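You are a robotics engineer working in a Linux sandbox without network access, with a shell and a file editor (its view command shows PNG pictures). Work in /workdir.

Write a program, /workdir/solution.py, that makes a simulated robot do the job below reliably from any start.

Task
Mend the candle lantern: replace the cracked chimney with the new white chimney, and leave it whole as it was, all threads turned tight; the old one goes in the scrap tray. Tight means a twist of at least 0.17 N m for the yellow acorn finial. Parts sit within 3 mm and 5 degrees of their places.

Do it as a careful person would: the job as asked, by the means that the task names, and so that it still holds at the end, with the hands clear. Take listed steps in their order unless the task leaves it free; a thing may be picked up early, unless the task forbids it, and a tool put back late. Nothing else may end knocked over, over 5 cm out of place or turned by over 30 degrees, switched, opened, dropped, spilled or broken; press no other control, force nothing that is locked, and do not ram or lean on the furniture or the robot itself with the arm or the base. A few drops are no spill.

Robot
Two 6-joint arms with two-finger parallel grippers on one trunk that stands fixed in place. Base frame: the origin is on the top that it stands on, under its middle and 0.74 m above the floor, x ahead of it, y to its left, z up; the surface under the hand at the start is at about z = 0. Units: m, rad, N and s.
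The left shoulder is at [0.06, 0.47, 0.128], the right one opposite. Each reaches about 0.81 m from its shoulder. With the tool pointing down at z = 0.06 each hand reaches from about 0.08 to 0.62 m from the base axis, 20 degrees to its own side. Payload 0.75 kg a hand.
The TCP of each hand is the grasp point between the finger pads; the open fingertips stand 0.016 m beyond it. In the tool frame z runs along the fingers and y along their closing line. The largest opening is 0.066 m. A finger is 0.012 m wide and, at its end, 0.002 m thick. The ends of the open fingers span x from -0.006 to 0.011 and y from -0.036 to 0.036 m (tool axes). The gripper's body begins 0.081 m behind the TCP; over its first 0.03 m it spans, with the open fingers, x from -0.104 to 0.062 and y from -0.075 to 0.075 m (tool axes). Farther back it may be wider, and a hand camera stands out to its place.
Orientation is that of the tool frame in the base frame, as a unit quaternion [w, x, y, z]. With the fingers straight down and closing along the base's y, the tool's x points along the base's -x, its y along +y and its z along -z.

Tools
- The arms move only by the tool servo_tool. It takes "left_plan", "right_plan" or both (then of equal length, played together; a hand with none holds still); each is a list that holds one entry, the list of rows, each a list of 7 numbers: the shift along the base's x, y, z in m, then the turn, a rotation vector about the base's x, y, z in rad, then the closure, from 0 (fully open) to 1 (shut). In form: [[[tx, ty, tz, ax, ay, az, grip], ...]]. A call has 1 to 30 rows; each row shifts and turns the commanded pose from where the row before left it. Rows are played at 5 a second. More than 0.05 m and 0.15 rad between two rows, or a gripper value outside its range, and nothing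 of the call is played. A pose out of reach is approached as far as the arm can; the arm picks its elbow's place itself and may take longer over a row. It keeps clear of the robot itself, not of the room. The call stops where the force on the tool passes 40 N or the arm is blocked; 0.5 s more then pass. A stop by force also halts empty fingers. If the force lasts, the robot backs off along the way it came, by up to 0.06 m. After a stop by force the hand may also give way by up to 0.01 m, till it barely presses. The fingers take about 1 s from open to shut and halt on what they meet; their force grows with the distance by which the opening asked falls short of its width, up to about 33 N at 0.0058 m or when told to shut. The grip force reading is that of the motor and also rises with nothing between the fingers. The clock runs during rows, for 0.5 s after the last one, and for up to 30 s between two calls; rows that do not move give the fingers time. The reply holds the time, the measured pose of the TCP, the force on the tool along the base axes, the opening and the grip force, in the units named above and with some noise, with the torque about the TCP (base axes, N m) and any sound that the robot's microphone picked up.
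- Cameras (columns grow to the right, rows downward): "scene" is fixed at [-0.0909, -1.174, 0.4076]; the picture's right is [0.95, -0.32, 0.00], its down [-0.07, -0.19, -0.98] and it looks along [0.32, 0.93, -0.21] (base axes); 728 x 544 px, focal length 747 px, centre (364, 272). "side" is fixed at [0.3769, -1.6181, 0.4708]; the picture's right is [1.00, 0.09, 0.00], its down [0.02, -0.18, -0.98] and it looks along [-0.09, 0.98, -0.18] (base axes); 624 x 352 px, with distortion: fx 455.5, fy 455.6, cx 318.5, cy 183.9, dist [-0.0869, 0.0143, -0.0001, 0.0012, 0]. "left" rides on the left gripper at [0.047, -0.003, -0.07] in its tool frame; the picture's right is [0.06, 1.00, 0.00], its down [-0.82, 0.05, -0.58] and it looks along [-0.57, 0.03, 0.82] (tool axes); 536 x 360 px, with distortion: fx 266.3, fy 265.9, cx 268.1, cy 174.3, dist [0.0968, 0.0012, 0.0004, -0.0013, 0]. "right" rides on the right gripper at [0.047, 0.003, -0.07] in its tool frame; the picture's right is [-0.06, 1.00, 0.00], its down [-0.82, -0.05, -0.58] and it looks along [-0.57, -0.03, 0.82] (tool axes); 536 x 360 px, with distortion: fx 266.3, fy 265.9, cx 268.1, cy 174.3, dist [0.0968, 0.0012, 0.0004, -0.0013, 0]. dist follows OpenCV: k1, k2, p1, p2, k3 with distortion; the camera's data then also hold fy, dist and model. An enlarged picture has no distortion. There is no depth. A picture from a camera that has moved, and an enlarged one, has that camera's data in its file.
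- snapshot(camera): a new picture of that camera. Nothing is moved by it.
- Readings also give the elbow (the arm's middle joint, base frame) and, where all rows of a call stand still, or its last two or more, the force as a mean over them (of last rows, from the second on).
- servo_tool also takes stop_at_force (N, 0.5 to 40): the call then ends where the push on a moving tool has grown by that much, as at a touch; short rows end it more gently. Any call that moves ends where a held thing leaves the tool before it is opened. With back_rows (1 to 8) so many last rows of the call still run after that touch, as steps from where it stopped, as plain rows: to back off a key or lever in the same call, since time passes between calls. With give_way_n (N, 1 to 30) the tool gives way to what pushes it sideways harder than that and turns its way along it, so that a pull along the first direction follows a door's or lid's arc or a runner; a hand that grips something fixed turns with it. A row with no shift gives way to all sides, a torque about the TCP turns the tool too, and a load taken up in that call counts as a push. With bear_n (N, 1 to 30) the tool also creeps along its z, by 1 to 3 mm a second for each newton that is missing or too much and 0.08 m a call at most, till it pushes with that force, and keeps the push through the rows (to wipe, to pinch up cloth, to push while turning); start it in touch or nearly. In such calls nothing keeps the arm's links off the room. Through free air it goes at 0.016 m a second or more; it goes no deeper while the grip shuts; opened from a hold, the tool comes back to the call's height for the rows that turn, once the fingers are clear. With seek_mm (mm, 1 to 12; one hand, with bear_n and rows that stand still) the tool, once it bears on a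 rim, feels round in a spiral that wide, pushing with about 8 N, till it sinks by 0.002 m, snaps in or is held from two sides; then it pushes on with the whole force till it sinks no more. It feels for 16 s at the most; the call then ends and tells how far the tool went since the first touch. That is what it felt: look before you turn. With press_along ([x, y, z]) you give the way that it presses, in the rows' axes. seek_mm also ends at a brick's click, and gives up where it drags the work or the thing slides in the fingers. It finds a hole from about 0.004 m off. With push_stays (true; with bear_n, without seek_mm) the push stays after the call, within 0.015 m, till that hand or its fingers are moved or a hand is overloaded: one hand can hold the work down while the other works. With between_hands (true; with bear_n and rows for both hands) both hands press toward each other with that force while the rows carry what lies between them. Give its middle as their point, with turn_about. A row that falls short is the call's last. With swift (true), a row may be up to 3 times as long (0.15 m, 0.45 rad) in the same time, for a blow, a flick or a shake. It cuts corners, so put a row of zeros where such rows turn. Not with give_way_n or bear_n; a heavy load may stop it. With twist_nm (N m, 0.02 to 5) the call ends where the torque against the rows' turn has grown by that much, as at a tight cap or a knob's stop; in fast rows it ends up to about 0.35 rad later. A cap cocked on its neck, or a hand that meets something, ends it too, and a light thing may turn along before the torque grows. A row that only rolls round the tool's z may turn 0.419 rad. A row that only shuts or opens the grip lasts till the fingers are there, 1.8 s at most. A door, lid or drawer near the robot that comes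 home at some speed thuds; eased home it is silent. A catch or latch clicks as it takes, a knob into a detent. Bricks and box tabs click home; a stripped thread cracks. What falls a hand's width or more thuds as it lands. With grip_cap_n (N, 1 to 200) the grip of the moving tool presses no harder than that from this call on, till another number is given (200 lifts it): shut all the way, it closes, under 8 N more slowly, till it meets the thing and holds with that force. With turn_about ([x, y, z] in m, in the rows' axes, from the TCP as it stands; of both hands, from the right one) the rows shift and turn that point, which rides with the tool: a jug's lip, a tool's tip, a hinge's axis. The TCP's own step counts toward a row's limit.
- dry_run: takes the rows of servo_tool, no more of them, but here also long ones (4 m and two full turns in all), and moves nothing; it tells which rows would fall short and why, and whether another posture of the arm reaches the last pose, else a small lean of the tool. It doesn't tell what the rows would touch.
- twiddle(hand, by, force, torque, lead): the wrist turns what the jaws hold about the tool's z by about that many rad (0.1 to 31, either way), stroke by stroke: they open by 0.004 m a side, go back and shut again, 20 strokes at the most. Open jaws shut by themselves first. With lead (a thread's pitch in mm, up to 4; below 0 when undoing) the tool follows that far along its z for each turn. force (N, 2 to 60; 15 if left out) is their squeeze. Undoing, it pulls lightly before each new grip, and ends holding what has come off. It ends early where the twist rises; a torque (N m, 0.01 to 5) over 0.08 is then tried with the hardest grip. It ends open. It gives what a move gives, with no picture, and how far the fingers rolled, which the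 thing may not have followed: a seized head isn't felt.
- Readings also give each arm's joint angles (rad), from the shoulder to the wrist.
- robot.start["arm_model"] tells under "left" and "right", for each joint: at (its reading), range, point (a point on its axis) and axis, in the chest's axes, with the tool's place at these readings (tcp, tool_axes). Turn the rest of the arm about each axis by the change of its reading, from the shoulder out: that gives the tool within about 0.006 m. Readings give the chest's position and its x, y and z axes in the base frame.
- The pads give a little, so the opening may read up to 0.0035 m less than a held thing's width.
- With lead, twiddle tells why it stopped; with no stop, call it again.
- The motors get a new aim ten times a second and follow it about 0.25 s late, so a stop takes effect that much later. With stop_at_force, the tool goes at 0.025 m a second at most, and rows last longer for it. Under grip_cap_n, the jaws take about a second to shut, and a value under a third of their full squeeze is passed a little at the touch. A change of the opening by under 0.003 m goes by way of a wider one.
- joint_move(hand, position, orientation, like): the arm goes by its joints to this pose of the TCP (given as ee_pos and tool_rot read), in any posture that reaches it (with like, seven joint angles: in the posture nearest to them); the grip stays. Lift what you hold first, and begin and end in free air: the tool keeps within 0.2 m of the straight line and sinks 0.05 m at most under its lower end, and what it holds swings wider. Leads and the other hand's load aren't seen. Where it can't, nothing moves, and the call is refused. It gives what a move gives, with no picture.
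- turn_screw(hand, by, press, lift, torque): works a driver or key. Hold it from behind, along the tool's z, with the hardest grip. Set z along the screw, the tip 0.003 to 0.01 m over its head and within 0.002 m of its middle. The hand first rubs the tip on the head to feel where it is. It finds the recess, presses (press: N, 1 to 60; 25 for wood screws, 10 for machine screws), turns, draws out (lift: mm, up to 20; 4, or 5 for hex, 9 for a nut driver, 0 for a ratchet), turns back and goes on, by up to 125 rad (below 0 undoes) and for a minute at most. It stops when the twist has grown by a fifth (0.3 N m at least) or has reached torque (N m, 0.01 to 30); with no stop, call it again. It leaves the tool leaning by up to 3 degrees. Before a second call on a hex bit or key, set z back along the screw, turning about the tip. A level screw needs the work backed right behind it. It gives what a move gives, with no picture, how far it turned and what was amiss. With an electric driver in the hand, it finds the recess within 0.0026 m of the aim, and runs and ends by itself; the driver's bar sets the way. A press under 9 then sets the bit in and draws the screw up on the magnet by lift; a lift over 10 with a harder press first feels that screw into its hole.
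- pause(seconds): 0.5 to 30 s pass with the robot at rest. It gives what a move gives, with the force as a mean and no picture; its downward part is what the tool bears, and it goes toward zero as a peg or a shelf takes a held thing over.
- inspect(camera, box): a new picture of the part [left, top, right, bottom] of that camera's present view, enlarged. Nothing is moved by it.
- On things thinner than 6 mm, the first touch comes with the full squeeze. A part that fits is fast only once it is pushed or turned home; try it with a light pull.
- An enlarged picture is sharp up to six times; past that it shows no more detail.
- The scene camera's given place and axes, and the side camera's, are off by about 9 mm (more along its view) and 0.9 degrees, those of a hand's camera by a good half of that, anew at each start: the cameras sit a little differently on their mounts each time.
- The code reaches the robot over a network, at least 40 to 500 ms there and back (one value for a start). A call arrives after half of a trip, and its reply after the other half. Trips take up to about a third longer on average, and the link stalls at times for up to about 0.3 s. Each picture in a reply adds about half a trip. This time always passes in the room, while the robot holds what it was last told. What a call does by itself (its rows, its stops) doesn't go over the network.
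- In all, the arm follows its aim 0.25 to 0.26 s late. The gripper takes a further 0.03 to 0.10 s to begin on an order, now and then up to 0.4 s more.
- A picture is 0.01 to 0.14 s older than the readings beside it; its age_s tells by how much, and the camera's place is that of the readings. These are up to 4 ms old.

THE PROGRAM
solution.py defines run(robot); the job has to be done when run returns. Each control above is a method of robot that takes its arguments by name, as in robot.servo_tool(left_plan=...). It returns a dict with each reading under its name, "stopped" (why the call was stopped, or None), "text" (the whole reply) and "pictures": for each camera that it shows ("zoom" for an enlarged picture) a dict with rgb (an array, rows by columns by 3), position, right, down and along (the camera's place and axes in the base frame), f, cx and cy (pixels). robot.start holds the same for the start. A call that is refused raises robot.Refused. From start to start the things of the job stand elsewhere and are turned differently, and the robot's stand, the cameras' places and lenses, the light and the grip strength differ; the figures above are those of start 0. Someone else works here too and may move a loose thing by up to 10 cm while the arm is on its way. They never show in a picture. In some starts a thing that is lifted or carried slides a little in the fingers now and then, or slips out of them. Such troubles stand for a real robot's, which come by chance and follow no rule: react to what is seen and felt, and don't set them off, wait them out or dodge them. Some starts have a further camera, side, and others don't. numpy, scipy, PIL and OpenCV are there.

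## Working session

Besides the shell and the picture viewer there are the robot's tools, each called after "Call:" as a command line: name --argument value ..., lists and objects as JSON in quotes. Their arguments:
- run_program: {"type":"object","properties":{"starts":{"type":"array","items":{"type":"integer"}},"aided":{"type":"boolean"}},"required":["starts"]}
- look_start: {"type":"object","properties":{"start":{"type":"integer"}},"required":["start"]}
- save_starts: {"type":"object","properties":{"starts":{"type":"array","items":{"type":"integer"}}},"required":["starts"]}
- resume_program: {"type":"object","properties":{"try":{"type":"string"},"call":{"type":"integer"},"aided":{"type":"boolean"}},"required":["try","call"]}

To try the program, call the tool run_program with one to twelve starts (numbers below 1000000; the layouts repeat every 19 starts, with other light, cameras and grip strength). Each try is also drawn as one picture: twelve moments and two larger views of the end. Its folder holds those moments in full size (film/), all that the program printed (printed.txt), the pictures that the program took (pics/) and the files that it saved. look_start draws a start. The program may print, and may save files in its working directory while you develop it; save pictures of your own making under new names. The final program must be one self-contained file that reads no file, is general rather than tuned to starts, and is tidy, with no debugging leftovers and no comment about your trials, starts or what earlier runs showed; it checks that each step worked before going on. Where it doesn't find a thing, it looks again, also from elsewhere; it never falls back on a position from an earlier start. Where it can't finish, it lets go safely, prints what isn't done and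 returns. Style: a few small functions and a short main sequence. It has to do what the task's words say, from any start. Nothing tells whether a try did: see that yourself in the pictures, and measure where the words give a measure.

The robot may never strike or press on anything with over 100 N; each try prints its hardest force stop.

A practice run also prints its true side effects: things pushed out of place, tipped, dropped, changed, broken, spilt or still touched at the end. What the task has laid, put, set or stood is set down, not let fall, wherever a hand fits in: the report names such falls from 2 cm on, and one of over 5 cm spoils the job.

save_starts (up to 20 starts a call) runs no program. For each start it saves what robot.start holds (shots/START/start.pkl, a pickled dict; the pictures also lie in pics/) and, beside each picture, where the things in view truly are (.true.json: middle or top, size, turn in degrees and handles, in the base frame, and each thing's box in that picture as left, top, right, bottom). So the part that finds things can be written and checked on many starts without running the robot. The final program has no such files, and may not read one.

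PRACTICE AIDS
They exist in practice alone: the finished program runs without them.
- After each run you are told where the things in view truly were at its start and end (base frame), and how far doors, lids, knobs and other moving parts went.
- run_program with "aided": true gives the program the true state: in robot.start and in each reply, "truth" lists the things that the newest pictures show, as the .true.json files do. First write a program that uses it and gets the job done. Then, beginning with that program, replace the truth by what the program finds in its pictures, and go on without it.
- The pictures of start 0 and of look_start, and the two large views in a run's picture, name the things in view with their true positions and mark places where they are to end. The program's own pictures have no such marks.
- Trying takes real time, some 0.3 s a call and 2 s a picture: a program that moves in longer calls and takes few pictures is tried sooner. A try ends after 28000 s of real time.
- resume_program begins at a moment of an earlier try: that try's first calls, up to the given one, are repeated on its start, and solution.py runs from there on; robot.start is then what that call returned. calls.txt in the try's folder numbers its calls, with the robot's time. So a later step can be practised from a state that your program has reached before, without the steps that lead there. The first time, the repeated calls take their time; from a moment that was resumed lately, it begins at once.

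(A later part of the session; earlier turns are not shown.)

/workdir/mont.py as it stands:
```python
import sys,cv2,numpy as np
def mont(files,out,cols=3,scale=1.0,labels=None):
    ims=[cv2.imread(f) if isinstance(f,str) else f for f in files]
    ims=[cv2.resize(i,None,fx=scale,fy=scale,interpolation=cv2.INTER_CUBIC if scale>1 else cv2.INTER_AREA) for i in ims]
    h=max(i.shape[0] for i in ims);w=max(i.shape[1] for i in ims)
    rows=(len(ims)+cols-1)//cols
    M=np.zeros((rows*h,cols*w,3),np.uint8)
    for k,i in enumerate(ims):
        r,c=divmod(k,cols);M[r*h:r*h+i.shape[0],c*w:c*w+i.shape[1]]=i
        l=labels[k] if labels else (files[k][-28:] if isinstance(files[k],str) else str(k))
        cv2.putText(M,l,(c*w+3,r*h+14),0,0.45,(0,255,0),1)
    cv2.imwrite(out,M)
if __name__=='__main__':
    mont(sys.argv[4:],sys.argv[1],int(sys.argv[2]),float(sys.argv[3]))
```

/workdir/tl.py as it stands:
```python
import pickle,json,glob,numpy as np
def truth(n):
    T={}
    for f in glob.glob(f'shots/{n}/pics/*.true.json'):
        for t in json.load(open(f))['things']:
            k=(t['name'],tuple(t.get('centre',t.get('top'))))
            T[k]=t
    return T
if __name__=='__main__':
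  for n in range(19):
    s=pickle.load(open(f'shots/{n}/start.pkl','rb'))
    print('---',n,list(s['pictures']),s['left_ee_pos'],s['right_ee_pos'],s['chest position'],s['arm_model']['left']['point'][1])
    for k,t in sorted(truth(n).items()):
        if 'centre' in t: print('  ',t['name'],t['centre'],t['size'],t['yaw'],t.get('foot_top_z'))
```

View /workdir/v/a.png

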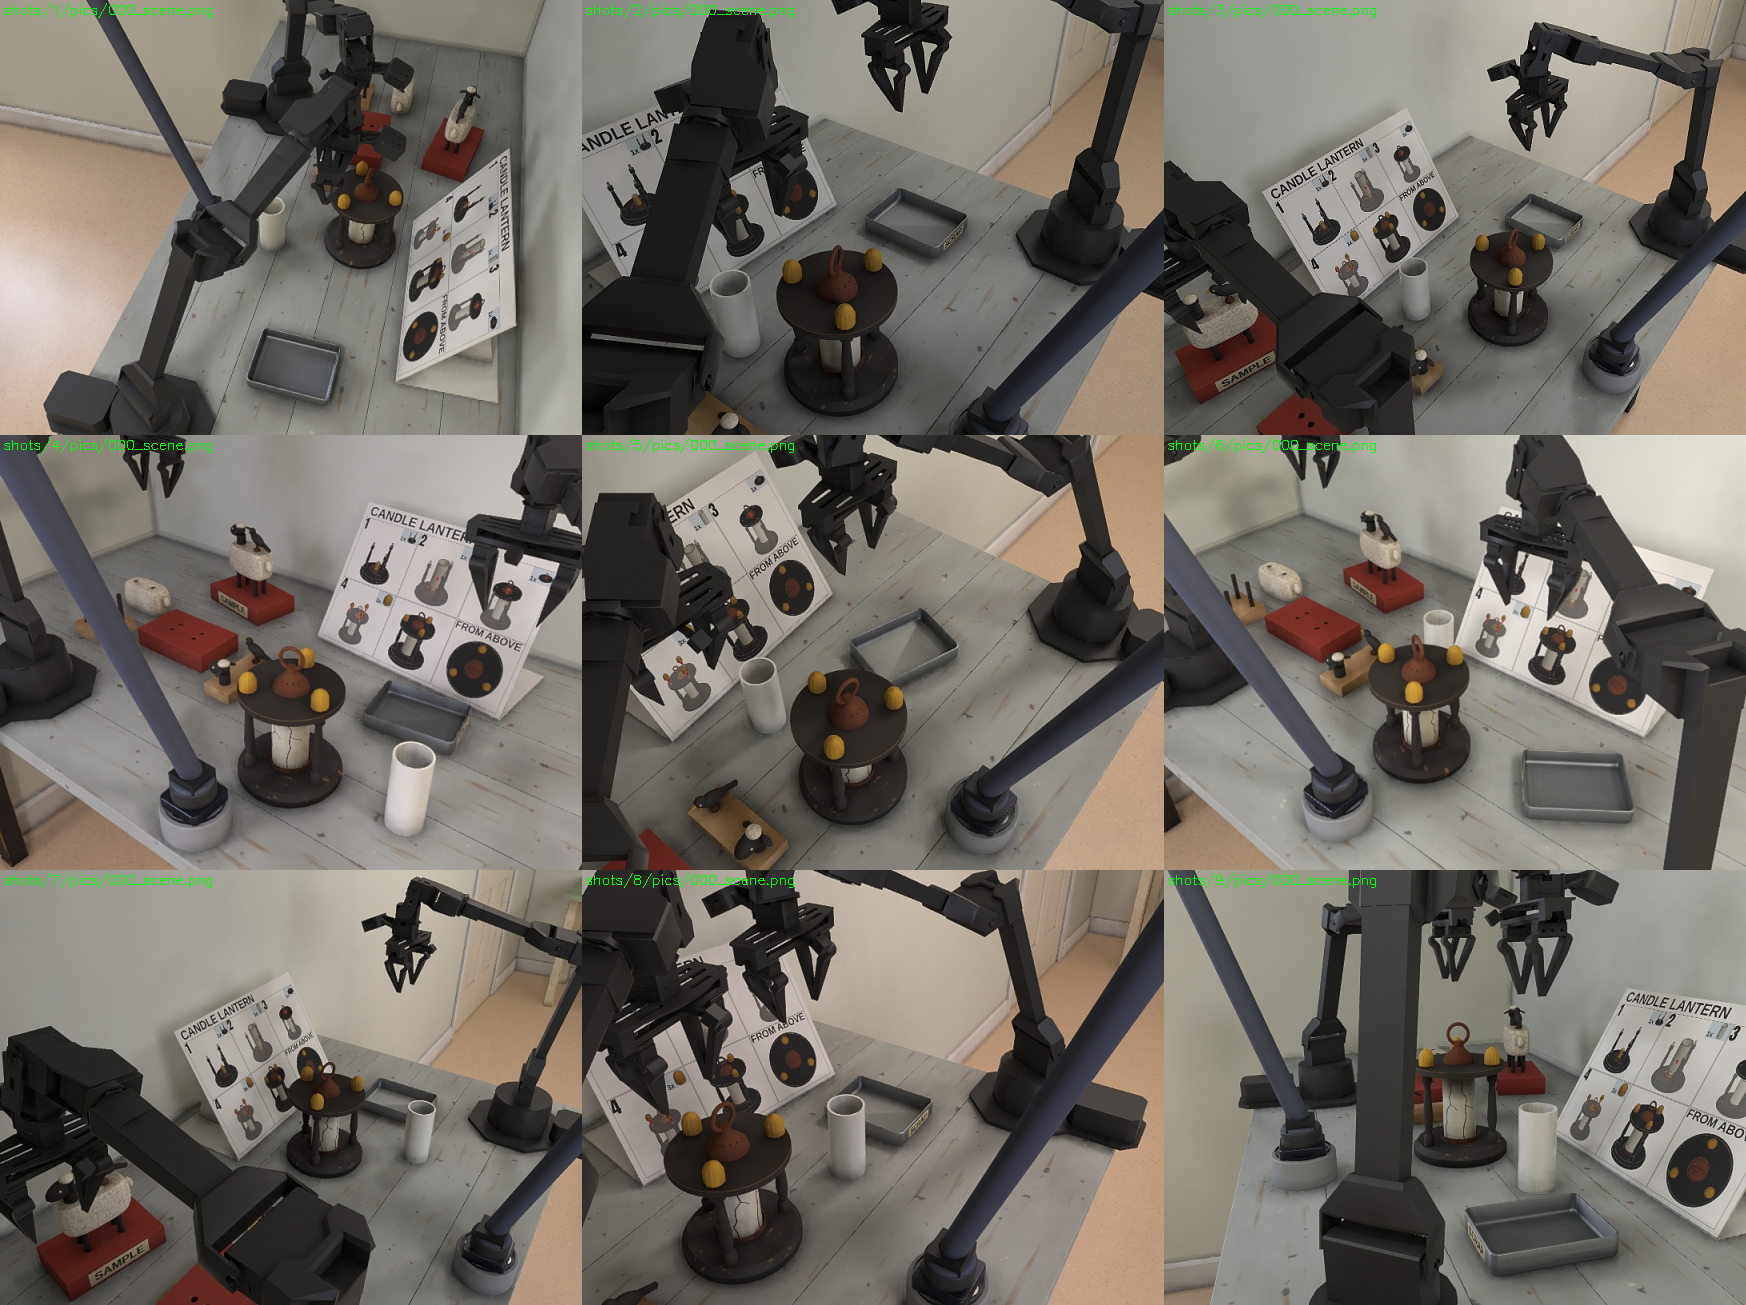

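View /workdir/v/b.png

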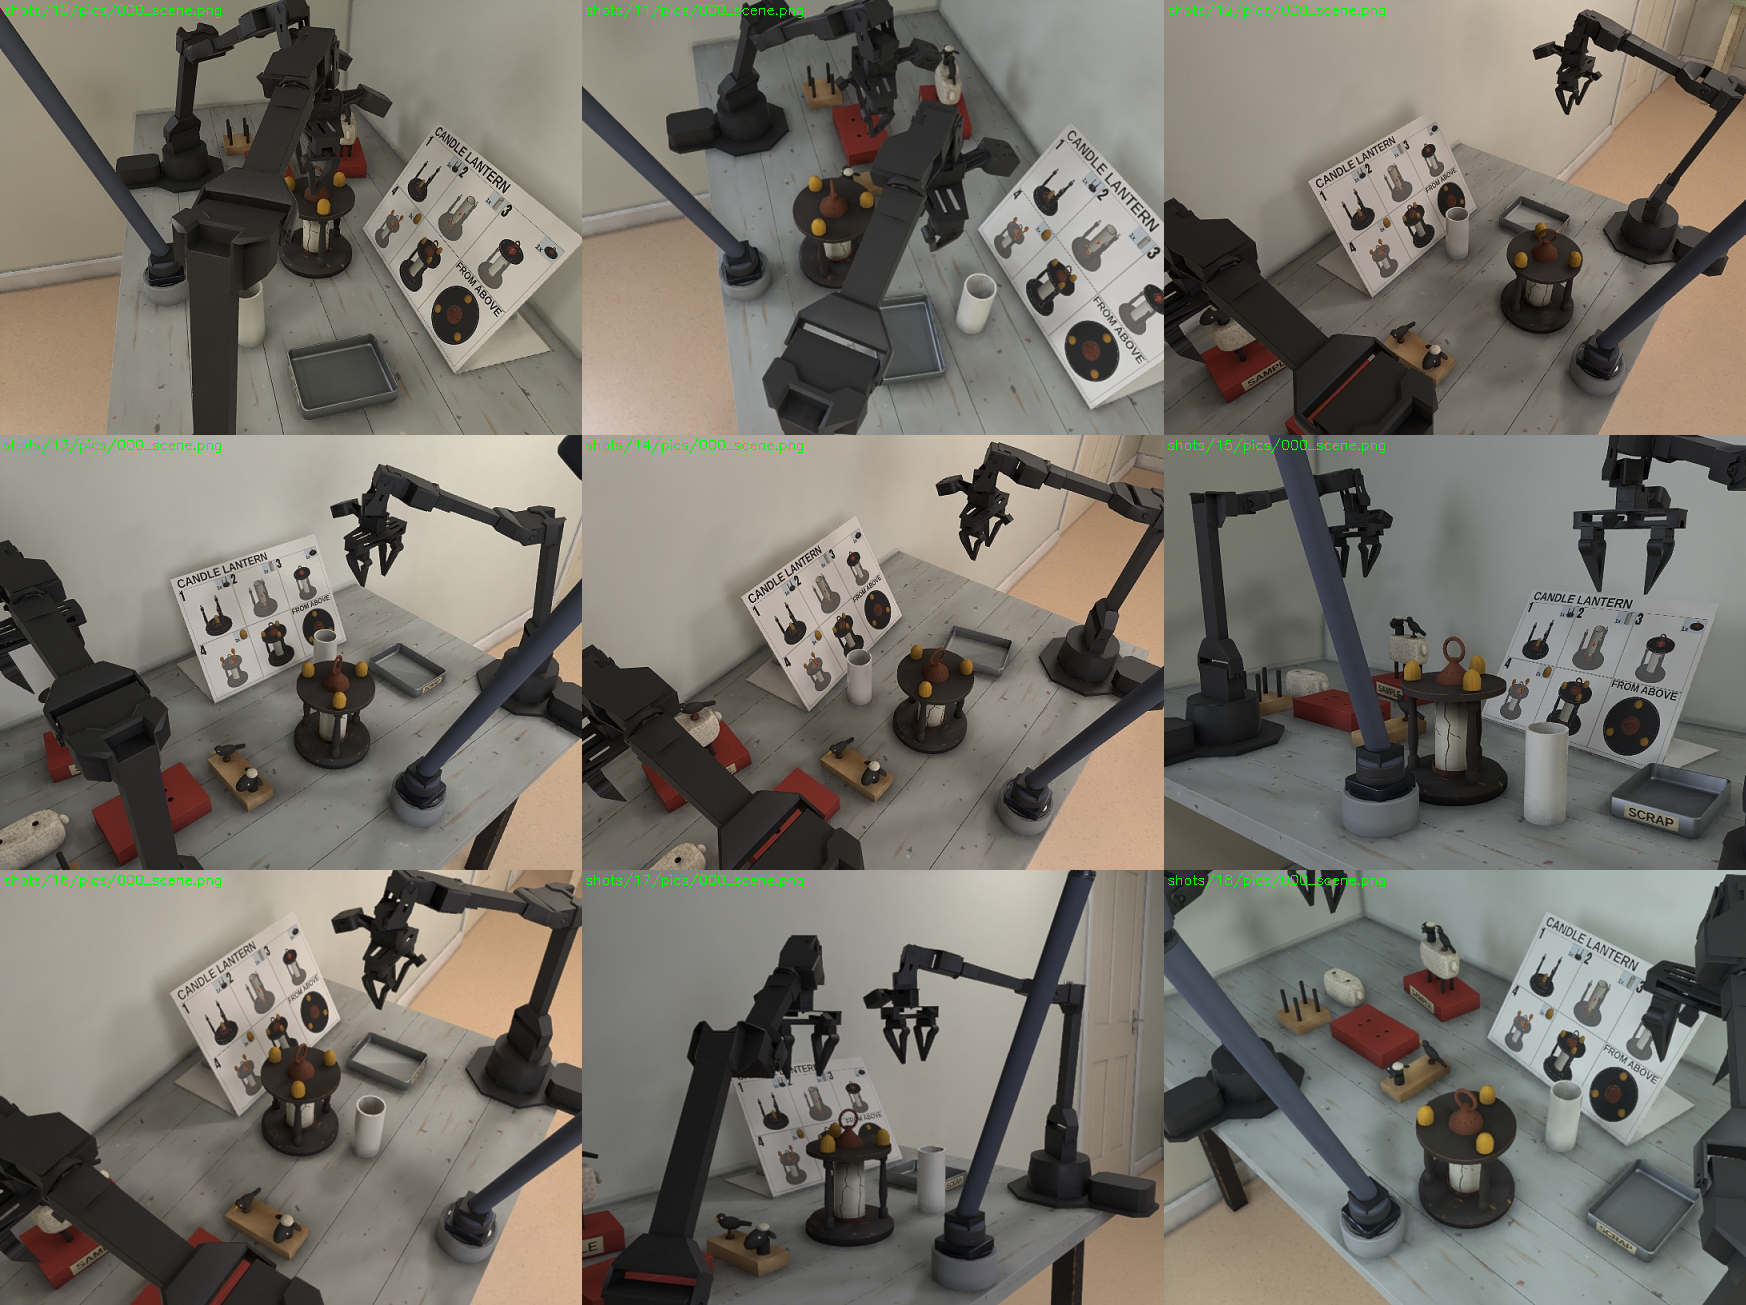

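View /workdir/v/c.png

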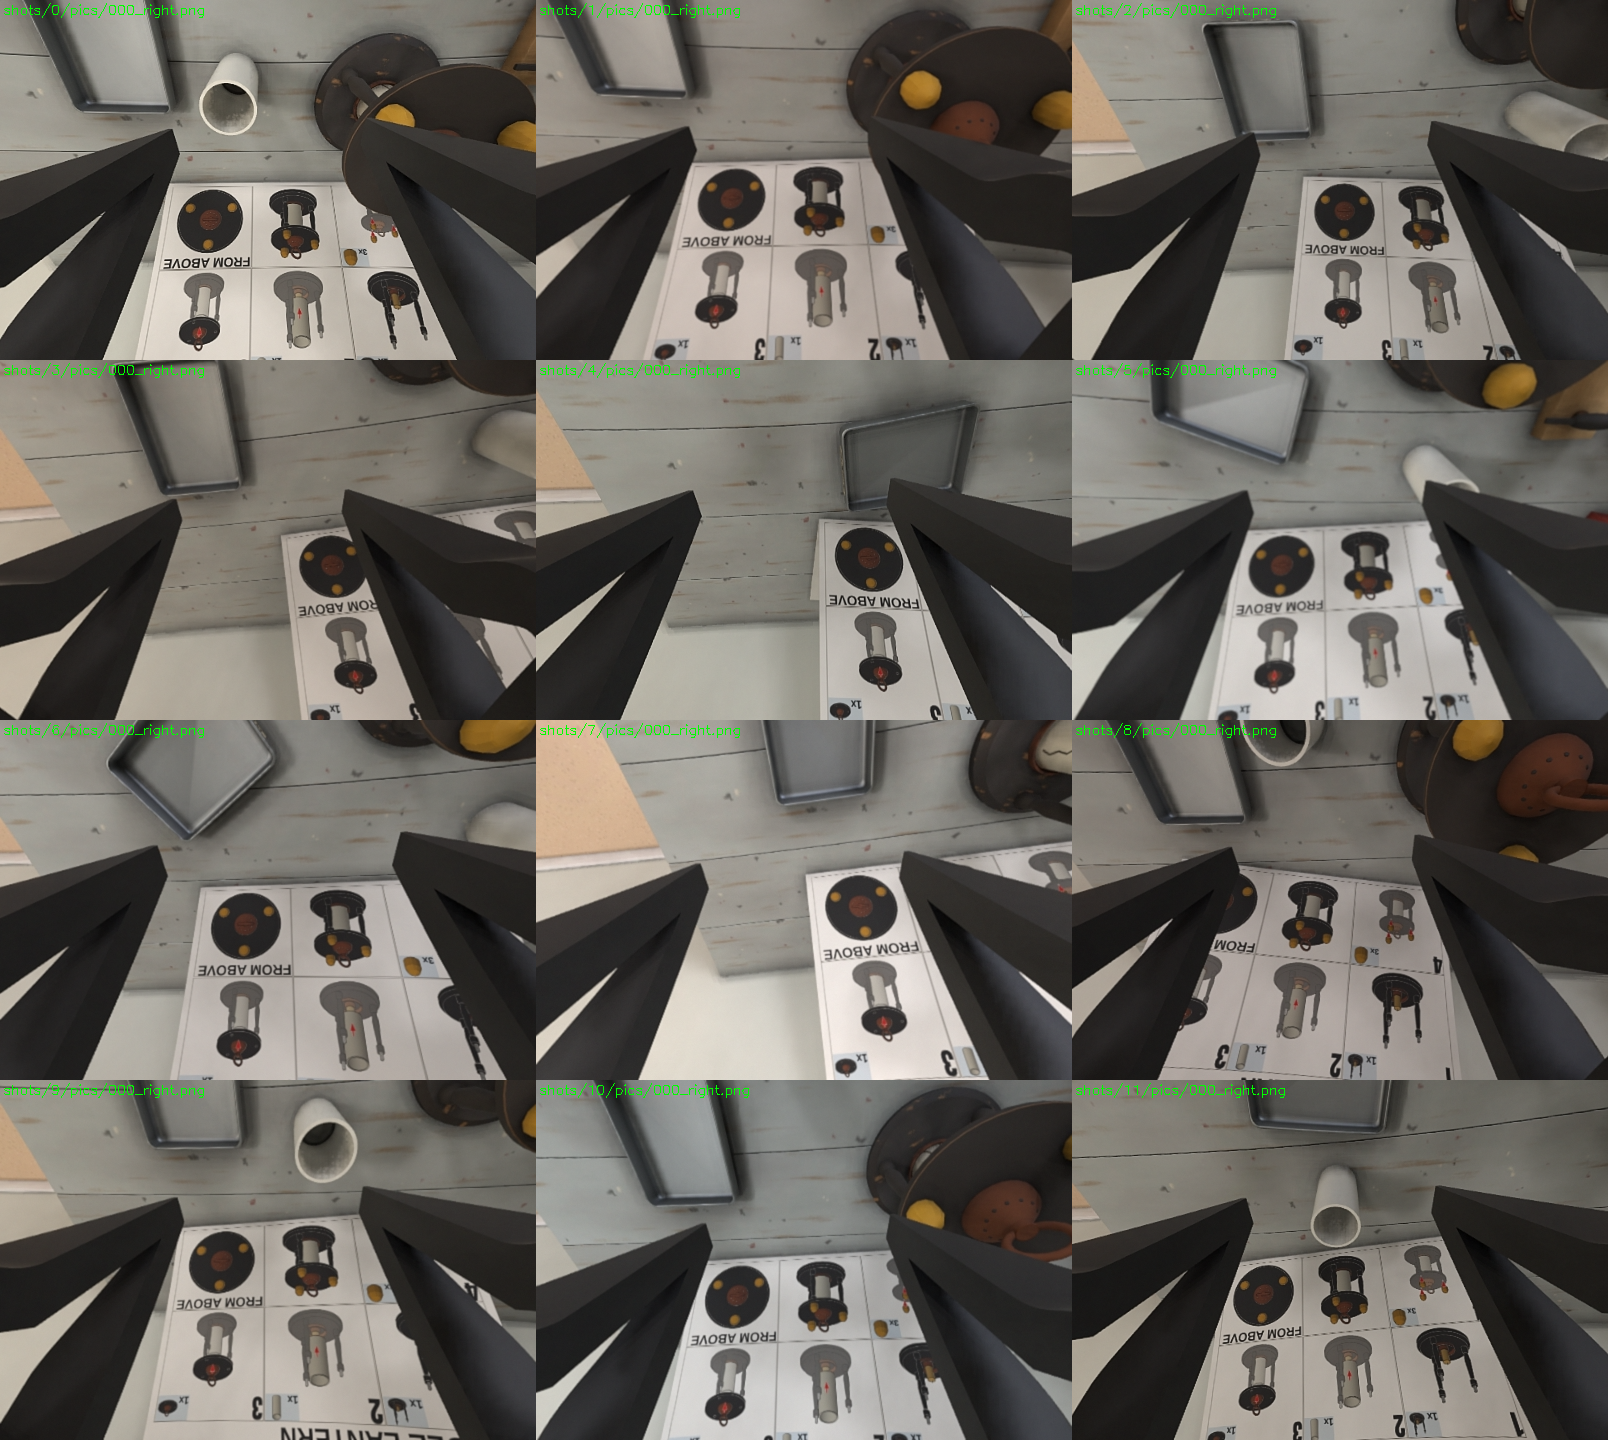

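```bash
cd /workdir; cat > solution.py <<'E'
import numpy as np, cv2
def run(robot):
    print([m for m in dir(robot) if not m.startswith('_')])
    for t in robot.start['truth']: print(t)
    for box in ([430,190,700,400],[440,200,540,300],[510,200,610,300],[590,210,690,310],[420,290,520,390],[280,240,450,470],[300,240,440,350],[300,370,440,470]):
        r=robot.inspect(camera='scene',box=box)
        print(r['text'], {k:(v if k!='rgb' else v.shape) for k,v in r['pictures']['zoom'].items()})
    r=robot.snapshot(camera='right')
    print(r['text'], list(r.keys()), list(r['pictures']))
    r=robot.servo_tool(right_plan=[[[0,0,0.01,0,0,0,0]]])
    print(r['text'], list(r.keys()), list(r['pictures']))
    r=robot.dry_run(right_plan=[[[0,0,0.5,0,0,0,0]]])
    print(r)
E
```

```text
(no output)
```

Call:
run_program --starts '[15]' --aided true

```text
start 15: the program ran to its end; ended at 2 s after 11 calls; force stops 0; side effects: none; picture: runs/002_start15/film.png
truly, at the start (base frame, m): black candle lantern middle [0.155, 0.0, 0.084], turned -88.0 degrees; white chimney middle [0.143, -0.165, 0.062], turned -74.0 degrees; round lantern roof middle [0.155, 0.0, 0.189], turned -88.0 degrees; yellow acorn finial middle [0.217, 0.002, 0.175], turned -88.0 degrees; yellow acorn finial middle [0.123, 0.052, 0.175], turned -88.0 degrees; yellow acorn finial middle [0.126, -0.055, 0.175], turned -88.0 degrees; cracked chimney middle [0.155, 0.0, 0.086], turned -88.0 degrees; scrap tray top [0.275, -0.29, 0.004], turned -90.0 degrees; finished sample sheep middle [0.515, 0.42, 0.097], turned -102.0 degrees; woolly sheep body middle [0.355, 0.595, 0.03], turned -90.0 degrees; black dowel leg middle [0.251, 0.564, 0.048], turned -90.0 degrees; red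 drilled plinth middle [0.285, 0.4, 0.02], turned -90.0 degrees; scrap tray middle [0.275, -0.29, 0.015], turned -90.0 degrees; black dowel leg middle [0.251, 0.616, 0.048], turned -90.0 degrees; black dowel leg middle [0.199, 0.564, 0.048], turned -90.0 degrees; leaflet middle [0.512, -0.055, 0.133], turned -103.0 degrees
truly, at the end (base frame, m): black candle lantern middle [0.155, 0.0, 0.084], turned -88.0 degrees; white chimney middle [0.143, -0.165, 0.062], turned -74.0 degrees; round lantern roof middle [0.155, 0.0, 0.189], turned -88.0 degrees; yellow acorn finial middle [0.217, 0.002, 0.175], turned -88.0 degrees; yellow acorn finial middle [0.123, 0.052, 0.175], turned -88.0 degrees; yellow acorn finial middle [0.126, -0.055, 0.175], turned -88.0 degrees; cracked chimney middle [0.155, 0.0, 0.086], turned -88.0 degrees; scrap tray top [0.275, -0.29, 0.004], turned -90.0 degrees; finished sample sheep middle [0.515, 0.42, 0.097], turned -102.0 degrees; woolly sheep body middle [0.355, 0.595, 0.03], turned -90.0 degrees; black dowel leg middle [0.251, 0.564, 0.048], turned -90.0 degrees; red drilled plinth middle [0.285, 0.4, 0.02], turned -90.0 degrees; scrap tray middle [0.275, -0.29, 0.015], turned -90.0 degrees; black dowel leg middle [0.251, 0.616, 0.048], turned -90.0 degrees; black dowel leg middle [0.199, 0.564, 0.048], turned -90.0 degrees; leaflet middle [0.512, -0.055, 0.133], turned -103.0 degrees
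t pose from here)', 'right hand would fall short': 'row 1 (row 1: joint 5 at its end (1 is at the shoulder); short by 0.435 m and 0.0 rad; no clear posture reaches the last pose from here)', 'truth': [{'name': 'black candle lantern', 'centre': [0.155, 0.0, 0.084], 'size': [0.164, 0.164, 0.168], 'yaw': -88.0, 'tilt': 0, 'foot_top_z': [0.0, 0.169]}, {'name': 'white chimney', 'centre': [0.143, -0.165, 0.062], 'size': [0.056, 0.056, 0.124], 'yaw': -74.0, 'tilt': 0, 'foot_top_z': [0.0, 0.124]}, {'name': 'round lantern roof', 'centre': [0.155, 0.0, 0.189], 'size': [0.156, 0.156, 0.079], 'yaw': -88.0, 'tilt': 0, 'foot_top_z': [0.15, 0.229]}, {'name': 'yellow acorn finial', 'centre': [0.217, 0.002, 0.175], 'size': [0.025, 0.025, 0.031], 'yaw': -88.0, 'tilt': 0, 'foot_top_z': [0.16, 0.191]}, {'name': 'yellow acorn finial', 'centre': [0.123, 0.052, 0.175], 'size': [0.025, 0.025, 0.031], 'yaw': -88.0, 'tilt': 0, 'foot_top_z': [0.16, 0.191]}, {'name': 'yellow acorn finial', 'centre': [0.126, -0.055, 0.175], 'size': [0.025, 0.025, 0.031], 'yaw': -88.0, 'tilt': 0, 'foot_top_z': [0.16, 0.191]}, {'name': 'cracked chimney', 'centre': [0.155, 0.0, 0.086], 'size': [0.056, 0.056, 0.124], 'yaw': -88.0, 'tilt': 0, 'foot_top_z': [0.024, 0.148]}, {'name': 'scrap tray', 'top': [0.275, -0.29, 0.004], 'size': [0.114, 0.154], 'yaw': -90.0}, {'name': 'finished sample sheep', 'centre': [0.515, 0.42, 0.097], 'size': [0.18, 0.11, 0.194], 'yaw': -102.0, 'tilt': 0, 'foot_top_z': [0.0, 0.194]}, {'name': 'woolly sheep body', 'centre': [0.355, 0.595, 0.03], 'size': [0.135, 0.057, 0.06], 'yaw': -90.0, 'tilt': 0, 'foot_top_z': [0.0, 0.06]}, {'name': 'black dowel leg', 'centre': [0.251, 0.564, 0.048], 'size': [0.01, 0.01, 0.08], 'yaw': -90.0, 'tilt': 0, 'foot_top_z': [0.008, 0.088]}, {'name': 'red drilled plinth',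 'centre': [0.285, 0.4, 0.02], 'size': [0.18, 0.11, 0.04], 'yaw': -90.0, 'tilt': 0, 'foot_top_z': [0.0, 0.04]}, {'name': 'scrap tray', 'centre': [0.275, -0.29, 0.015], 'size': [0.12, 0.16, 0.03], 'yaw': -90.0, 'tilt': 0, 'foot_top_z': [0.0, 0.03]}, {'name': 'black dowel leg', 'centre': [0.251, 0.616, 0.048], 'size': [0.01, 0.01, 0.08], 'yaw': -90.0, 'tilt': 0, 'foot_top_z': [0.008, 0.088]}, {'name': 'black dowel leg', 'centre': [0.199, 0.564, 0.048], 'size': [0.01, 0.01, 0.08], 'yaw': -90.0, 'tilt': 0, 'foot_top_z': [0.008, 0.088]}, {'name': 'leaflet', 'centre': [0.512, -0.055, 0.133], 'size': [0.42, 0.193, 0.265], 'yaw': -103.0, 'tilt': 0, 'foot_top_z': [0.0, 0.265]}], 'pictures': {}}
```

```bash
cd /workdir; ls -R runs/002_start15; cut -c1-900 runs/002_start15/printed.txt | grep -v "^{'name"; cat runs/002_start15/calls.txt
```

```text
runs/002_start15:
calls.txt
film
film.png
pics
printed.txt
solution.py

runs/002_start15/film:
00_0s.png
01_0s.png
02_0s.png
03_0s.png
04_0s.png
05_0s.png
06_2s.png
07_2s.png
08_2s.png
09_2s.png
10_2s.png
11_2s.png

runs/002_start15/pics:
000_left.json
000_left.png
000_right.json
000_right.png
000_scene.json
000_scene.png
000_side.json
000_side.png
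001_zoom.json
001_zoom.png
002_zoom.json
002_zoom.png
003_zoom.json
003_zoom.png
004_zoom.json
004_zoom.png
005_zoom.json
005_zoom.png
006_zoom.json
006_zoom.png
007_zoom.json
007_zoom.png
008_zoom.json
008_zoom.png
009_right.json
009_right.png
['Refused', 'start']
2.59 times; it has an f, cx and cy of its own {'position': array([-0.5392, -0.5497,  0.3606]), 'right': array([ 0.6118, -0.791 ,  0.    ]), 'down': array([-0.1348, -0.1043, -0.9854]), 'along': array([ 0.7794,  0.6029, -0.1704]), 'f': 1935.9, 'cx': -156.7, 'cy': 212.4, 'age_s': 0.099, 'rgb': (544, 728, 3)}
5.44 times; it has an f, cx and cy of its own {'position': array([-0.5392, -0.5497,  0.3606]), 'right': array([ 0.6118, -0.791 ,  0.    ]), 'down': array([-0.1348, -0.1043, -0.9854]), 'along': array([ 0.7794,  0.6029, -0.1704]), 'f': 4065.4, 'cx': -321.4, 'cy': 391.7, 'age_s': 0.05, 'rgb': (544, 728, 3)}
5.44 times; it has an f, cx and cy of its own {'position': array([-0.5392, -0.5497,  0.3606]), 'right': array([ 0.6118, -0.791 ,  0.    ]), 'down': array([-0.1348, -0.1043, -0.9854]), 'along': array([ 0.7794,  0.6029, -0.1704]), 'f': 4065.4, 'cx': -702.2, 'cy': 391.7, 'age_s': 0.056, 'rgb': (544, 728, 3)}
5.44 times; it has an f, cx and cy of its own {'position': array([-0.5392, -0.5497,  0.3606]), 'right': array([ 0.6118, -0.791 ,  0.    ]), 'down': array([-0.1348, -0.1043, -0.9854]), 'along': array([ 0.7794,  0.6029, -0.1704]), 'f': 4065.4, 'cx': -1137.4, 'cy': 337.3, 'age_s': 0.073, 'rgb': (544, 728, 3)}
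5.44 times; it has an f, cx and cy of its own {'position': array([-0.5392, -0.5497,  0.3606]), 'right': array([ 0.6118, -0.791 ,  0.    ]), 'down': array([-0.1348, -0.1043, -0.9854]), 'along': array([ 0.7794,  0.6029, -0.1704]), 'f': 4065.4, 'cx': -212.6, 'cy': -97.9, 'age_s': 0.08, 'rgb': (544, 728, 3)}
2.37 times; it has an f, cx and cy of its own {'position': array([-0.5392, -0.5497,  0.3606]), 'right': array([ 0.6118, -0.791 ,  0.    ]), 'down': array([-0.1348, -0.1043, -0.9854]), 'along': array([ 0.7794,  0.6029, -0.1704]), 'f': 1767.6, 'cx': 361.6, 'cy': 75.7, 'age_s': 0.096, 'rgb': (544, 728, 3)}
4.95 times; it has an f, cx and cy of its own {'position': array([-0.5392, -0.5497,  0.3606]), 'right': array([ 0.6118, -0.791 ,  0.    ]), 'down': array([-0.1348, -0.1043, -0.9854]), 'along': array([ 0.7794,  0.6029, -0.1704]), 'f': 3695.8, 'cx': 334.3, 'cy': 158.3, 'age_s': 0.046, 'rgb': (544, 728, 3)}
5.20 times; it has an f, cx and cy of its own {'position': array([-0.5392, -0.5497,  0.3606]), 'right': array([ 0.6118, -0.791 ,  0.    ]), 'down': array([-0.1348, -0.1043, -0.9854]), 'along': array([ 0.7794,  0.6029, -0.1704]), 'f': 3886.0, 'cx': 332.8, 'cy': -497.6, 'age_s': 0.053, 'rgb': (544, 728, 3)}
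taken ['stopped', 'text', 'taken', 'truth', 'pictures'] ['right']
clock: 2.1
left_ee_pos: [0.3969, 0.4703, 0.3035]
left_tool_rot: [-0.008, 0.001, 1.0, -0.001]
left_contact_force: [-3.6, 0.8, -2.4]
left_wrist_torque: [0.05, -0.15, 0.0]
left_grip_width: 0.0659
left_grip_force: 0.1
left_joint angles: [-0.002, -0.035, 0.0, 1.358, 0.002, 1.834, -0.003]
left_elbow: [0.1103, 0.4685, 0.4284]
right_ee_pos: [0.2902, -0.202, 0.3184]
right_tool_rot: [-0.004, -0.002, 1.0, -0.005]
right_contact_force: [-4.2, -5.9, -5.8]
right_wrist_torque: [0.19, -0.07, 0.06]
right_grip_width: 0.066
right_grip_force: 0.0
right_joint angles: [0.862, 0.037, 0.0, 1.222, 0.0, 1.897, 0.857]
right_elbow: [0.1064, -0.4134, 0.4257]
right joints allow a turn about the tool's z of: [2.094, -3.84]
chest position: [-0.0001, 0.0, 0.1281]
chest axes: [[1.0, 0.0, 0.0], [0.0, 1.0, 0.0], [0.0, 0.0, 1.0]] ['stopped', 'text', 'clock', 'left_ee_pos', 'left_tool_rot', 'left_contact_force', 'left_wrist_torque', 'left_grip_width', 'left_grip_force', 'left_joint angles', 'left_elbow', 'right_ee_pos', 'right_tool_rot', 'right_contact_force', 'right_wrist_torque', 'right_grip_width', 'right_grip_force', 'right_joint angles', 'right_elbow', "right joints allow a turn about the tool's z of", 'chest position', 'chest axes', 'truth', 'pictures'] []
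{'stopped': None, 'text': 'right hand would fall short: row 1 (row 1: joint 5 at its end (1 is at the shoulder); short by 0.435 m and 0.0 rad; no clear posture reaches the last pose from here)', 'right hand would fall short': 'row 1 (row 1: joint 5 at its end (1 is at the shoulder); short by 0.435 m and 0.0 rad; no clear posture reaches the last pose from here)', 'truth': [{'name': 'black candle lantern', 'centre': [0.155, 0.0, 0.084], 'size': [0.164, 0.164, 0.168], 'yaw': -88.0, 'tilt': 0, 'foot_top_z': [0.0, 0.169]}, {'name': 'white chimney', 'centre': [0.143, -0.165, 0.062], 'size': [0.056, 0.056, 0.124], 'yaw': -74.0, 'tilt': 0, 'foot_top_z': [0.0, 0.124]}, {'name': 'round lantern roof', 'centre': [0.155, 0.0, 0.189], 'size': [0.156, 0.156, 0.079], 'yaw': -88.0, 'tilt': 0, 'foot_top_z': [0.15, 0.229]}, {'name': 'yellow acorn finial', 'centre': [0.217, 0.002, 0.175], 'size': [0.025, 0
1 0.1 s inspect
2 0.3 s inspect
3 0.4 s inspect
4 0.6 s inspect
5 0.7 s inspect
6 0.8 s inspect
7 1.0 s inspect
8 1.1 s inspect
9 1.3 s snapshot
10 2.1 s servo_tool
11 2.2 s dry_run
```

```bash
cd /workdir; python3 mont.py v/a.png 2 1 runs/002_start15/pics/00{1,2,3,6,7,8}_zoom.png
```

```text
(no output)
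```

View /workdir/v/a.png

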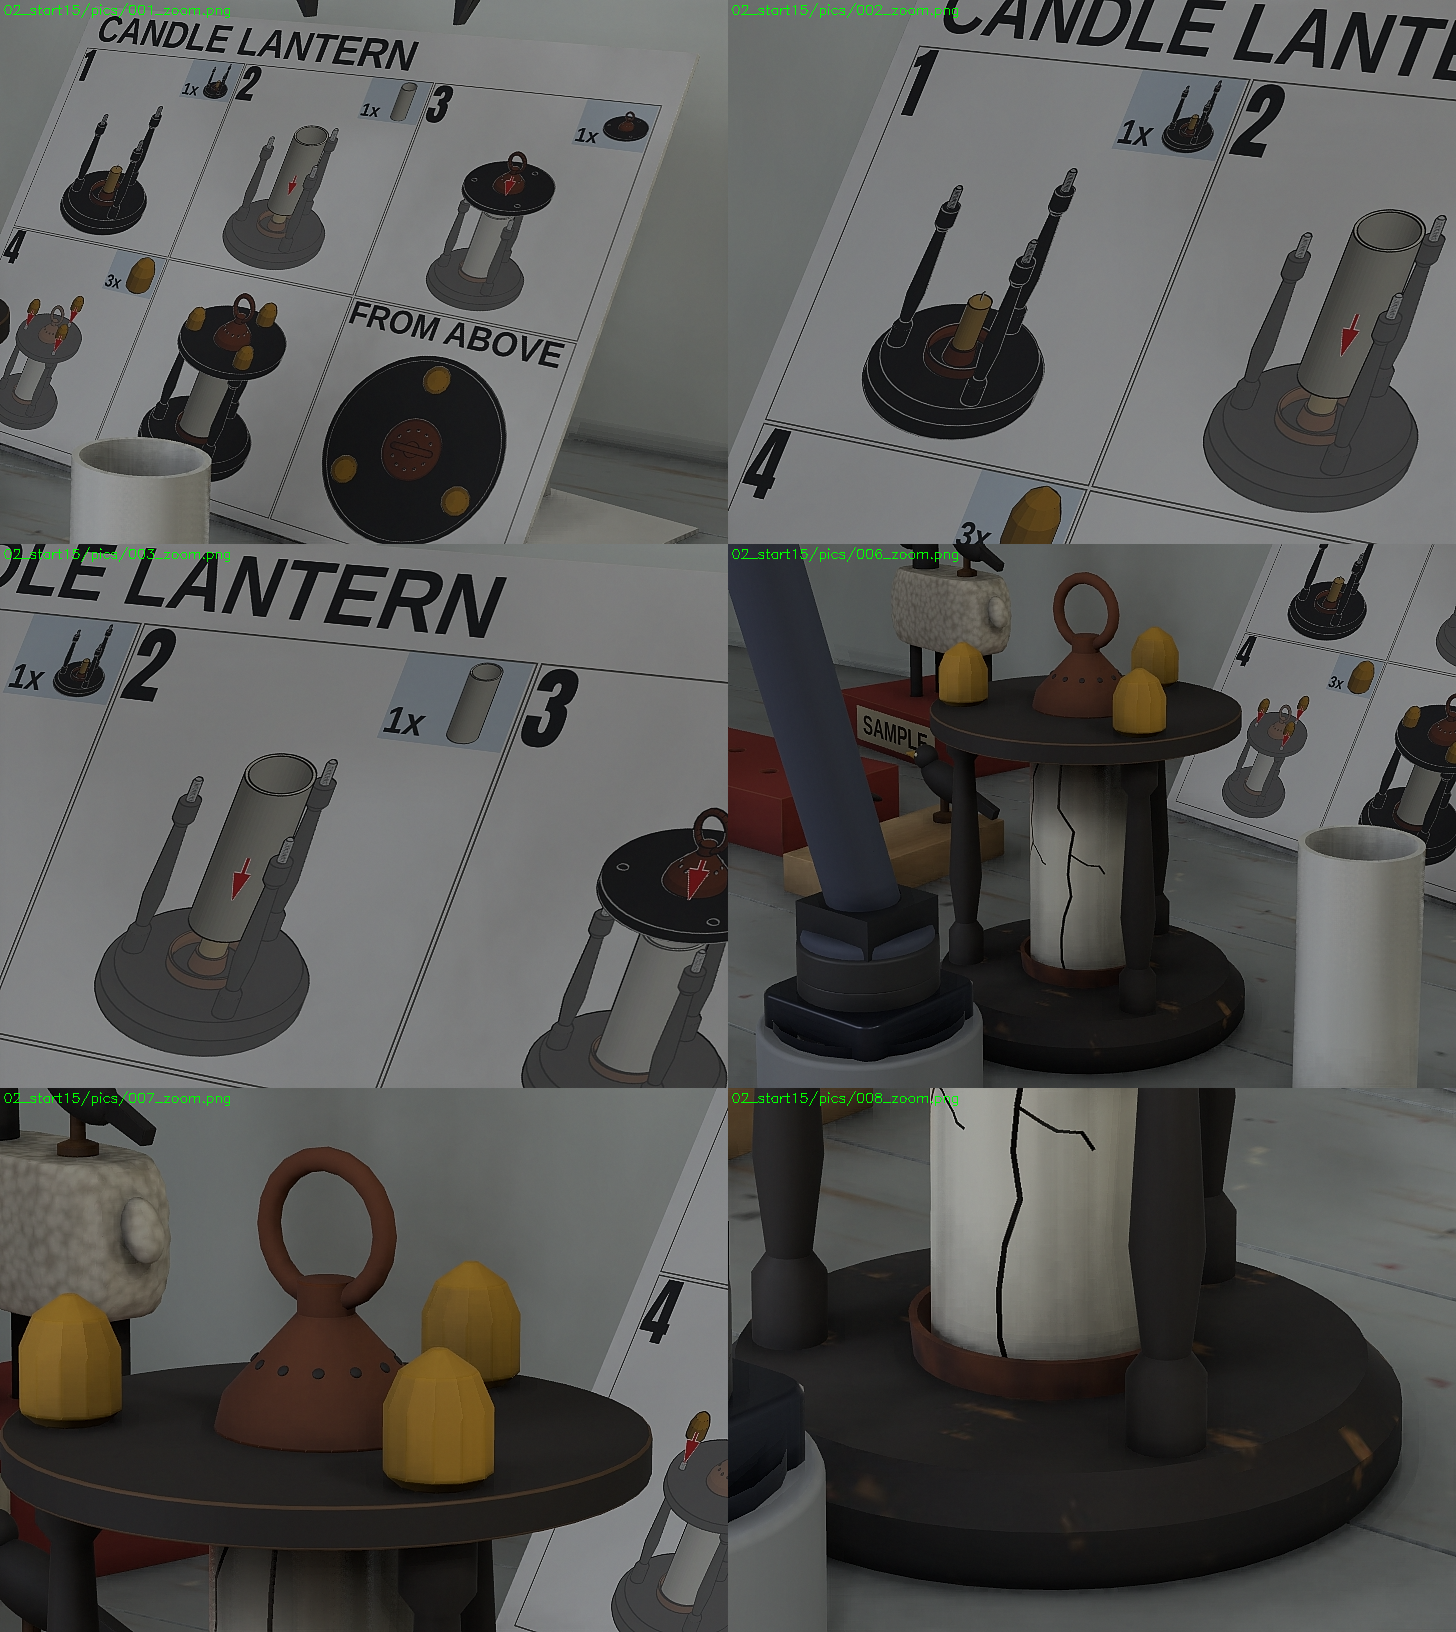

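```bash
cd /workdir; cat > r.py <<'E'
from tl import *
for n in range(19):
    T=truth(n).values(); s=pickle.load(open(f'shots/{n}/start.pkl','rb'))
    f=lambda nm:[t['centre'] for t in T if t['name']==nm and 'centre' in t]
    d=lambda p:'%3d/%3d'%(1000*np.hypot(p[0]-.06,p[1]-.47),1000*np.hypot(p[0]-.06,p[1]+.47))
    L=f('black candle lantern')[0];W=f('white chimney')[0]
    print('%2d'%n,'lan',d(L),'fin',[d(p) for p in f('yellow acorn finial')],'white',d(W),'tray',d(f('scrap tray')[0]),'L-W %.3f'%np.hypot(L[0]-W[0],L[1]-W[1]), s['pictures']['scene']['position'],s['pictures']['scene']['f'],s['pictures']['side']['position'],s['pictures']['right']['f'],s['pictures']['right']['rgb'].shape)
E
python3 r.py
```

```text
 0 lan 510/590 fin ['554/613', '449/632', '531/529'] white 661/413 tray 789/280 L-W 0.192 [-0.0909 -1.174   0.4076] 747.3 [ 0.3769 -1.6181  0.4708] 266.3 (360, 536, 3)
 1 lan 492/600 fin ['536/622', '432/643', '513/539'] white 471/483 tray 789/280 L-W 0.201 [ 0.4078 -0.8374  1.081 ] 747.3 [-0.5597  0.6538  0.542 ] 266.3 (360, 536, 3)
 2 lan 502/500 fin ['507/541', '447/526', '554/439'] white 531/613 tray 852/295 L-W 0.160 [-0.136   0.4297  0.7097] 747.3 [ 0.0352 -0.0927  1.0386] 266.3 (360, 536, 3)
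 3 lan 490/505 fin ['503/539', '432/540', '539/443'] white 478/665 tray 804/320 L-W 0.189 [-0.1757  0.65    0.848 ] 672.6 [-0.1411  0.0392  1.0974] 266.3 (360, 536, 3)
 4 lan 520/444 fin ['520/477', '469/479', '576/381'] white 710/269 tray 699/469 L-W 0.192 [-0.3901 -0.4509  0.6564] 747.3 [-0.1086  0.1316  1.0842] 266.3 (360, 536, 3)
 5 lan 432/542 fin ['460/554', '370/593', '472/485'] white 508/614 tray 694/356 L-W 0.176 [-0.1382  0.4077  0.8166] 747.3 [-0.0987  0.0842  1.3427] 266.3 (360, 536, 3)
 6 lan 487/483 fin ['527/477', '425/542', '513/437'] white 466/657 tray 746/298 L-W 0.214 [-0.3456 -0.5162  0.7399] 747.3 [-0.2406 -0.0297  1.4386] 266.3 (360, 536, 3)
 7 lan 678/471 fin ['725/500', '620/508', '696/408'] white 720/284 tray 899/276 L-W 0.197 [-0.0787  0.7189  0.7597] 699.6 [ 0.036  -0.0027  1.1526] 266.3 (360, 536, 3)
 8 lan 476/568 fin ['509/594', '414/607', '510/507'] white 641/373 tray 789/280 L-W 0.201 [-0.1767  0.457   0.6575] 747.3 [-0.617  -0.8412  0.5104] 266.3 (360, 536, 3)
 9 lan 478/548 fin ['431/610', '473/511', '536/529'] white 667/433 tray 789/280 L-W 0.189 [ 0.0267 -0.8761  0.3776] 727.0 [-0.1953  0.5761  0.3667] 266.3 (360, 536, 3)
10 lan 508/567 fin ['517/618', '452/578', '560/511'] white 636/319 tray 789/280 L-W 0.265 [ 0.0965 -0.7302  0.6829] 578.4 [ 0.5309 -0.215   0.953 ] 266.3 (360, 536, 3)
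11 lan 480/495 fin ['509/506', '419/545', '519/438'] white 761/429 tray 716/325 L-W 0.303 [ 0.0829 -0.6398  0.9127] 662.5 [ 0.0146 -0.0554  1.0635] 266.3 (360, 536, 3)
12 lan 570/400 fin ['627/366', '521/461', '568/378'] white 700/503 tray 852/295 L-W 0.252 [-0.118   0.6276  0.8603] 611.8 [-0.0705 -0.11    1.1263] 266.3 (360, 536, 3)
13 lan 484/509 fin ['485/552', '433/533', '540/449'] white 680/485 tray 789/280 L-W 0.221 [-0.3239  0.5691  0.8037] 629.8 [-0.313   0.0099  1.399 ] 266.3 (360, 536, 3)
14 lan 576/445 fin ['616/460', '515/494', '603/387'] white 636/568 tray 840/269 L-W 0.179 [-0.0986  0.6003  0.8947] 653.6 [ 0.1263 -0.0503  1.1635] 266.3 (360, 536, 3)
15 lan 479/479 fin ['493/497', '422/525', '529/420'] white 640/316 tray 789/280 L-W 0.165 [-0.5392 -0.5497  0.3606] 747.3 [-1.1001 -1.0362  0.4661] 266.3 (360, 536, 3)
16 lan 624/524 fin ['661/564', '562/551', '654/462'] white 589/423 tray 852/295 L-W 0.146 [-0.0333  0.6141  0.8928] 705.1 [ 0.5482 -0.1522  1.1114] 266.3 (360, 536, 3)
17 lan 533/491 fin ['578/498', '473/544', '553/437'] white 698/301 tray 852/295 L-W 0.194 [-0.4655  0.7465  0.4231] 747.3 [ 0.5676 -1.2654  0.4221] 266.3 (360, 536, 3)
18 lan 528/434 fin ['533/463', '474/474', '581/373'] white 642/487 tray 804/320 L-W 0.210 [-0.3155 -0.5021  0.8025] 747.3 [-0.0941  0.0795  1.134 ] 266.3 (360, 536, 3)
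```

```bash
cd /workdir; cat > base.py <<'E'
import numpy as np, cv2, pickle, time
from scipy.spatial.transform import Rotation as Rot
np.set_printoptions(precision=4,suppress=True,linewidth=200)
DOWN=np.diag([-1.,1,-1])
SH={'left':np.array([.06,.47,.128]),'right':np.array([.06,-.47,.128])}
def rv(v): return Rot.from_rotvec(v).as_matrix()
def down(yaw): return rv([0,0,yaw])@DOWN
class B:
    def __init__(s,robot):
        s.r=robot; s.s=robot.start; s.log=[]; s.grip={'left':0,'right':0}
        s.truth=robot.start.get('truth')
    def pose(s,h):
        q=s.s[h+'_tool_rot']; return np.array(s.s[h+'_ee_pos']),Rot.from_quat([*q[1:],q[0]]).as_matrix()
    def call(s,name,**k):
        t=time.time()
        r=getattr(s.r,name)(**k)
        if 'clock' in r: s.s=r
        if r.get('pictures'): s.truth=r.get('truth')
        s.dt=time.time()-t
        return r
    def rows(s,h,rows,**k):
        return s.call('servo_tool',**{h+'_plan':[[list(map(float,x)) for x in rows]]},**k)
    def goto(s,h,p,R=None,step=.03,still=1,**k):
        p0,R0=s.pose(h)
        d=np.array(p)-p0; w=np.zeros(3) if R is None else Rot.from_matrix(R@R0.T).as_rotvec()
        n=int(max(1,np.ceil(np.linalg.norm(d)/step),np.ceil(np.linalg.norm(w)/.14)))
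        rows=[[*d/n,*w/n,s.grip[h]]]*n+[[0]*6+[s.grip[h]]]*still
        for i in range(0,len(rows),30): r=s.rows(h,rows[i:i+30],**k)
        p1,R1=s.pose(h)
        print('goto',h,np.array(p),'err mm',(p1-p)*1e3,'deg',np.degrees(Rot.from_matrix(R1@(R0 if R is None else R).T).as_rotvec()).round(2),'F',r[h+'_contact_force'],'stop',r['stopped'],'t',r['clock'],'%.1f'%s.dt)
        return r
    def snap(s,cam,box=None,tag=''):
        r=s.call('snapshot',camera=cam) if box is None else s.call('inspect',camera=cam,box=[int(b) for b in box])
        p=list(r['pictures'].values())[0]
        s.log.append(dict(cam=cam,pic=p,state={k:v for k,v in s.s.items() if k not in('pictures',)},truth=r.get('truth'),tag=tag))
        return p
    def save(s): pickle.dump(s.log,open('log.pkl','wb'))
    def find(s,n): return [np.array(t['centre']) for t in s.truth if t['name']==n and 'centre' in t]
E
cat base.py - > solution.py <<'E'
def run(robot):
    b=B(robot); L=b.find('black candle lantern')[0]
    h='right'
    az=np.arctan2(*(L-SH[h])[1::-1])
    b.snap(h)
    for yaw in (az,az-.8,az-1.6,az+.8):
      for back,z in ((.08,.30),(.03,.27)):
        p=[L[0]-back*np.cos(yaw),L[1]-back*np.sin(yaw),z]
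        b.goto(h,p,down(yaw)); b.goto(h,p,down(yaw)); b.snap(h); 
    p=np.array([L[0],L[1]-.06,.26])
    b.goto(h,p,down(az))
    for d in ([1,0,0],[1,0,0],[1,0,0],[1,0,0],[-1,0,0],[-1,0,0],[-1,0,0],[-1,0,0],[0,2,0],[0,2,0],[0,-2,0],[0,-2,0],[0,0,2],[0,0,2],[0,0,-2],[0,0,-2],[0,0,0],[0,0,0]):
        p0=b.pose(h)[0]
        r=b.rows(h,[[*np.array(d)*1e-3,0,0,0,0]])
        print(d,(b.pose(h)[0]-p0)*1e3,r[h+'_contact_force'],r[h+'_joint angles'])
    b.snap(h)
    for g in (.3,.6,1,0):
        r=b.rows(h,[[0,0,0,0,0,0,g]]); print(r[h+'_grip_width'],r[h+'_grip_force'],r['clock']); b.snap(h)
    b.save()
E
```

```text
(no output)
```

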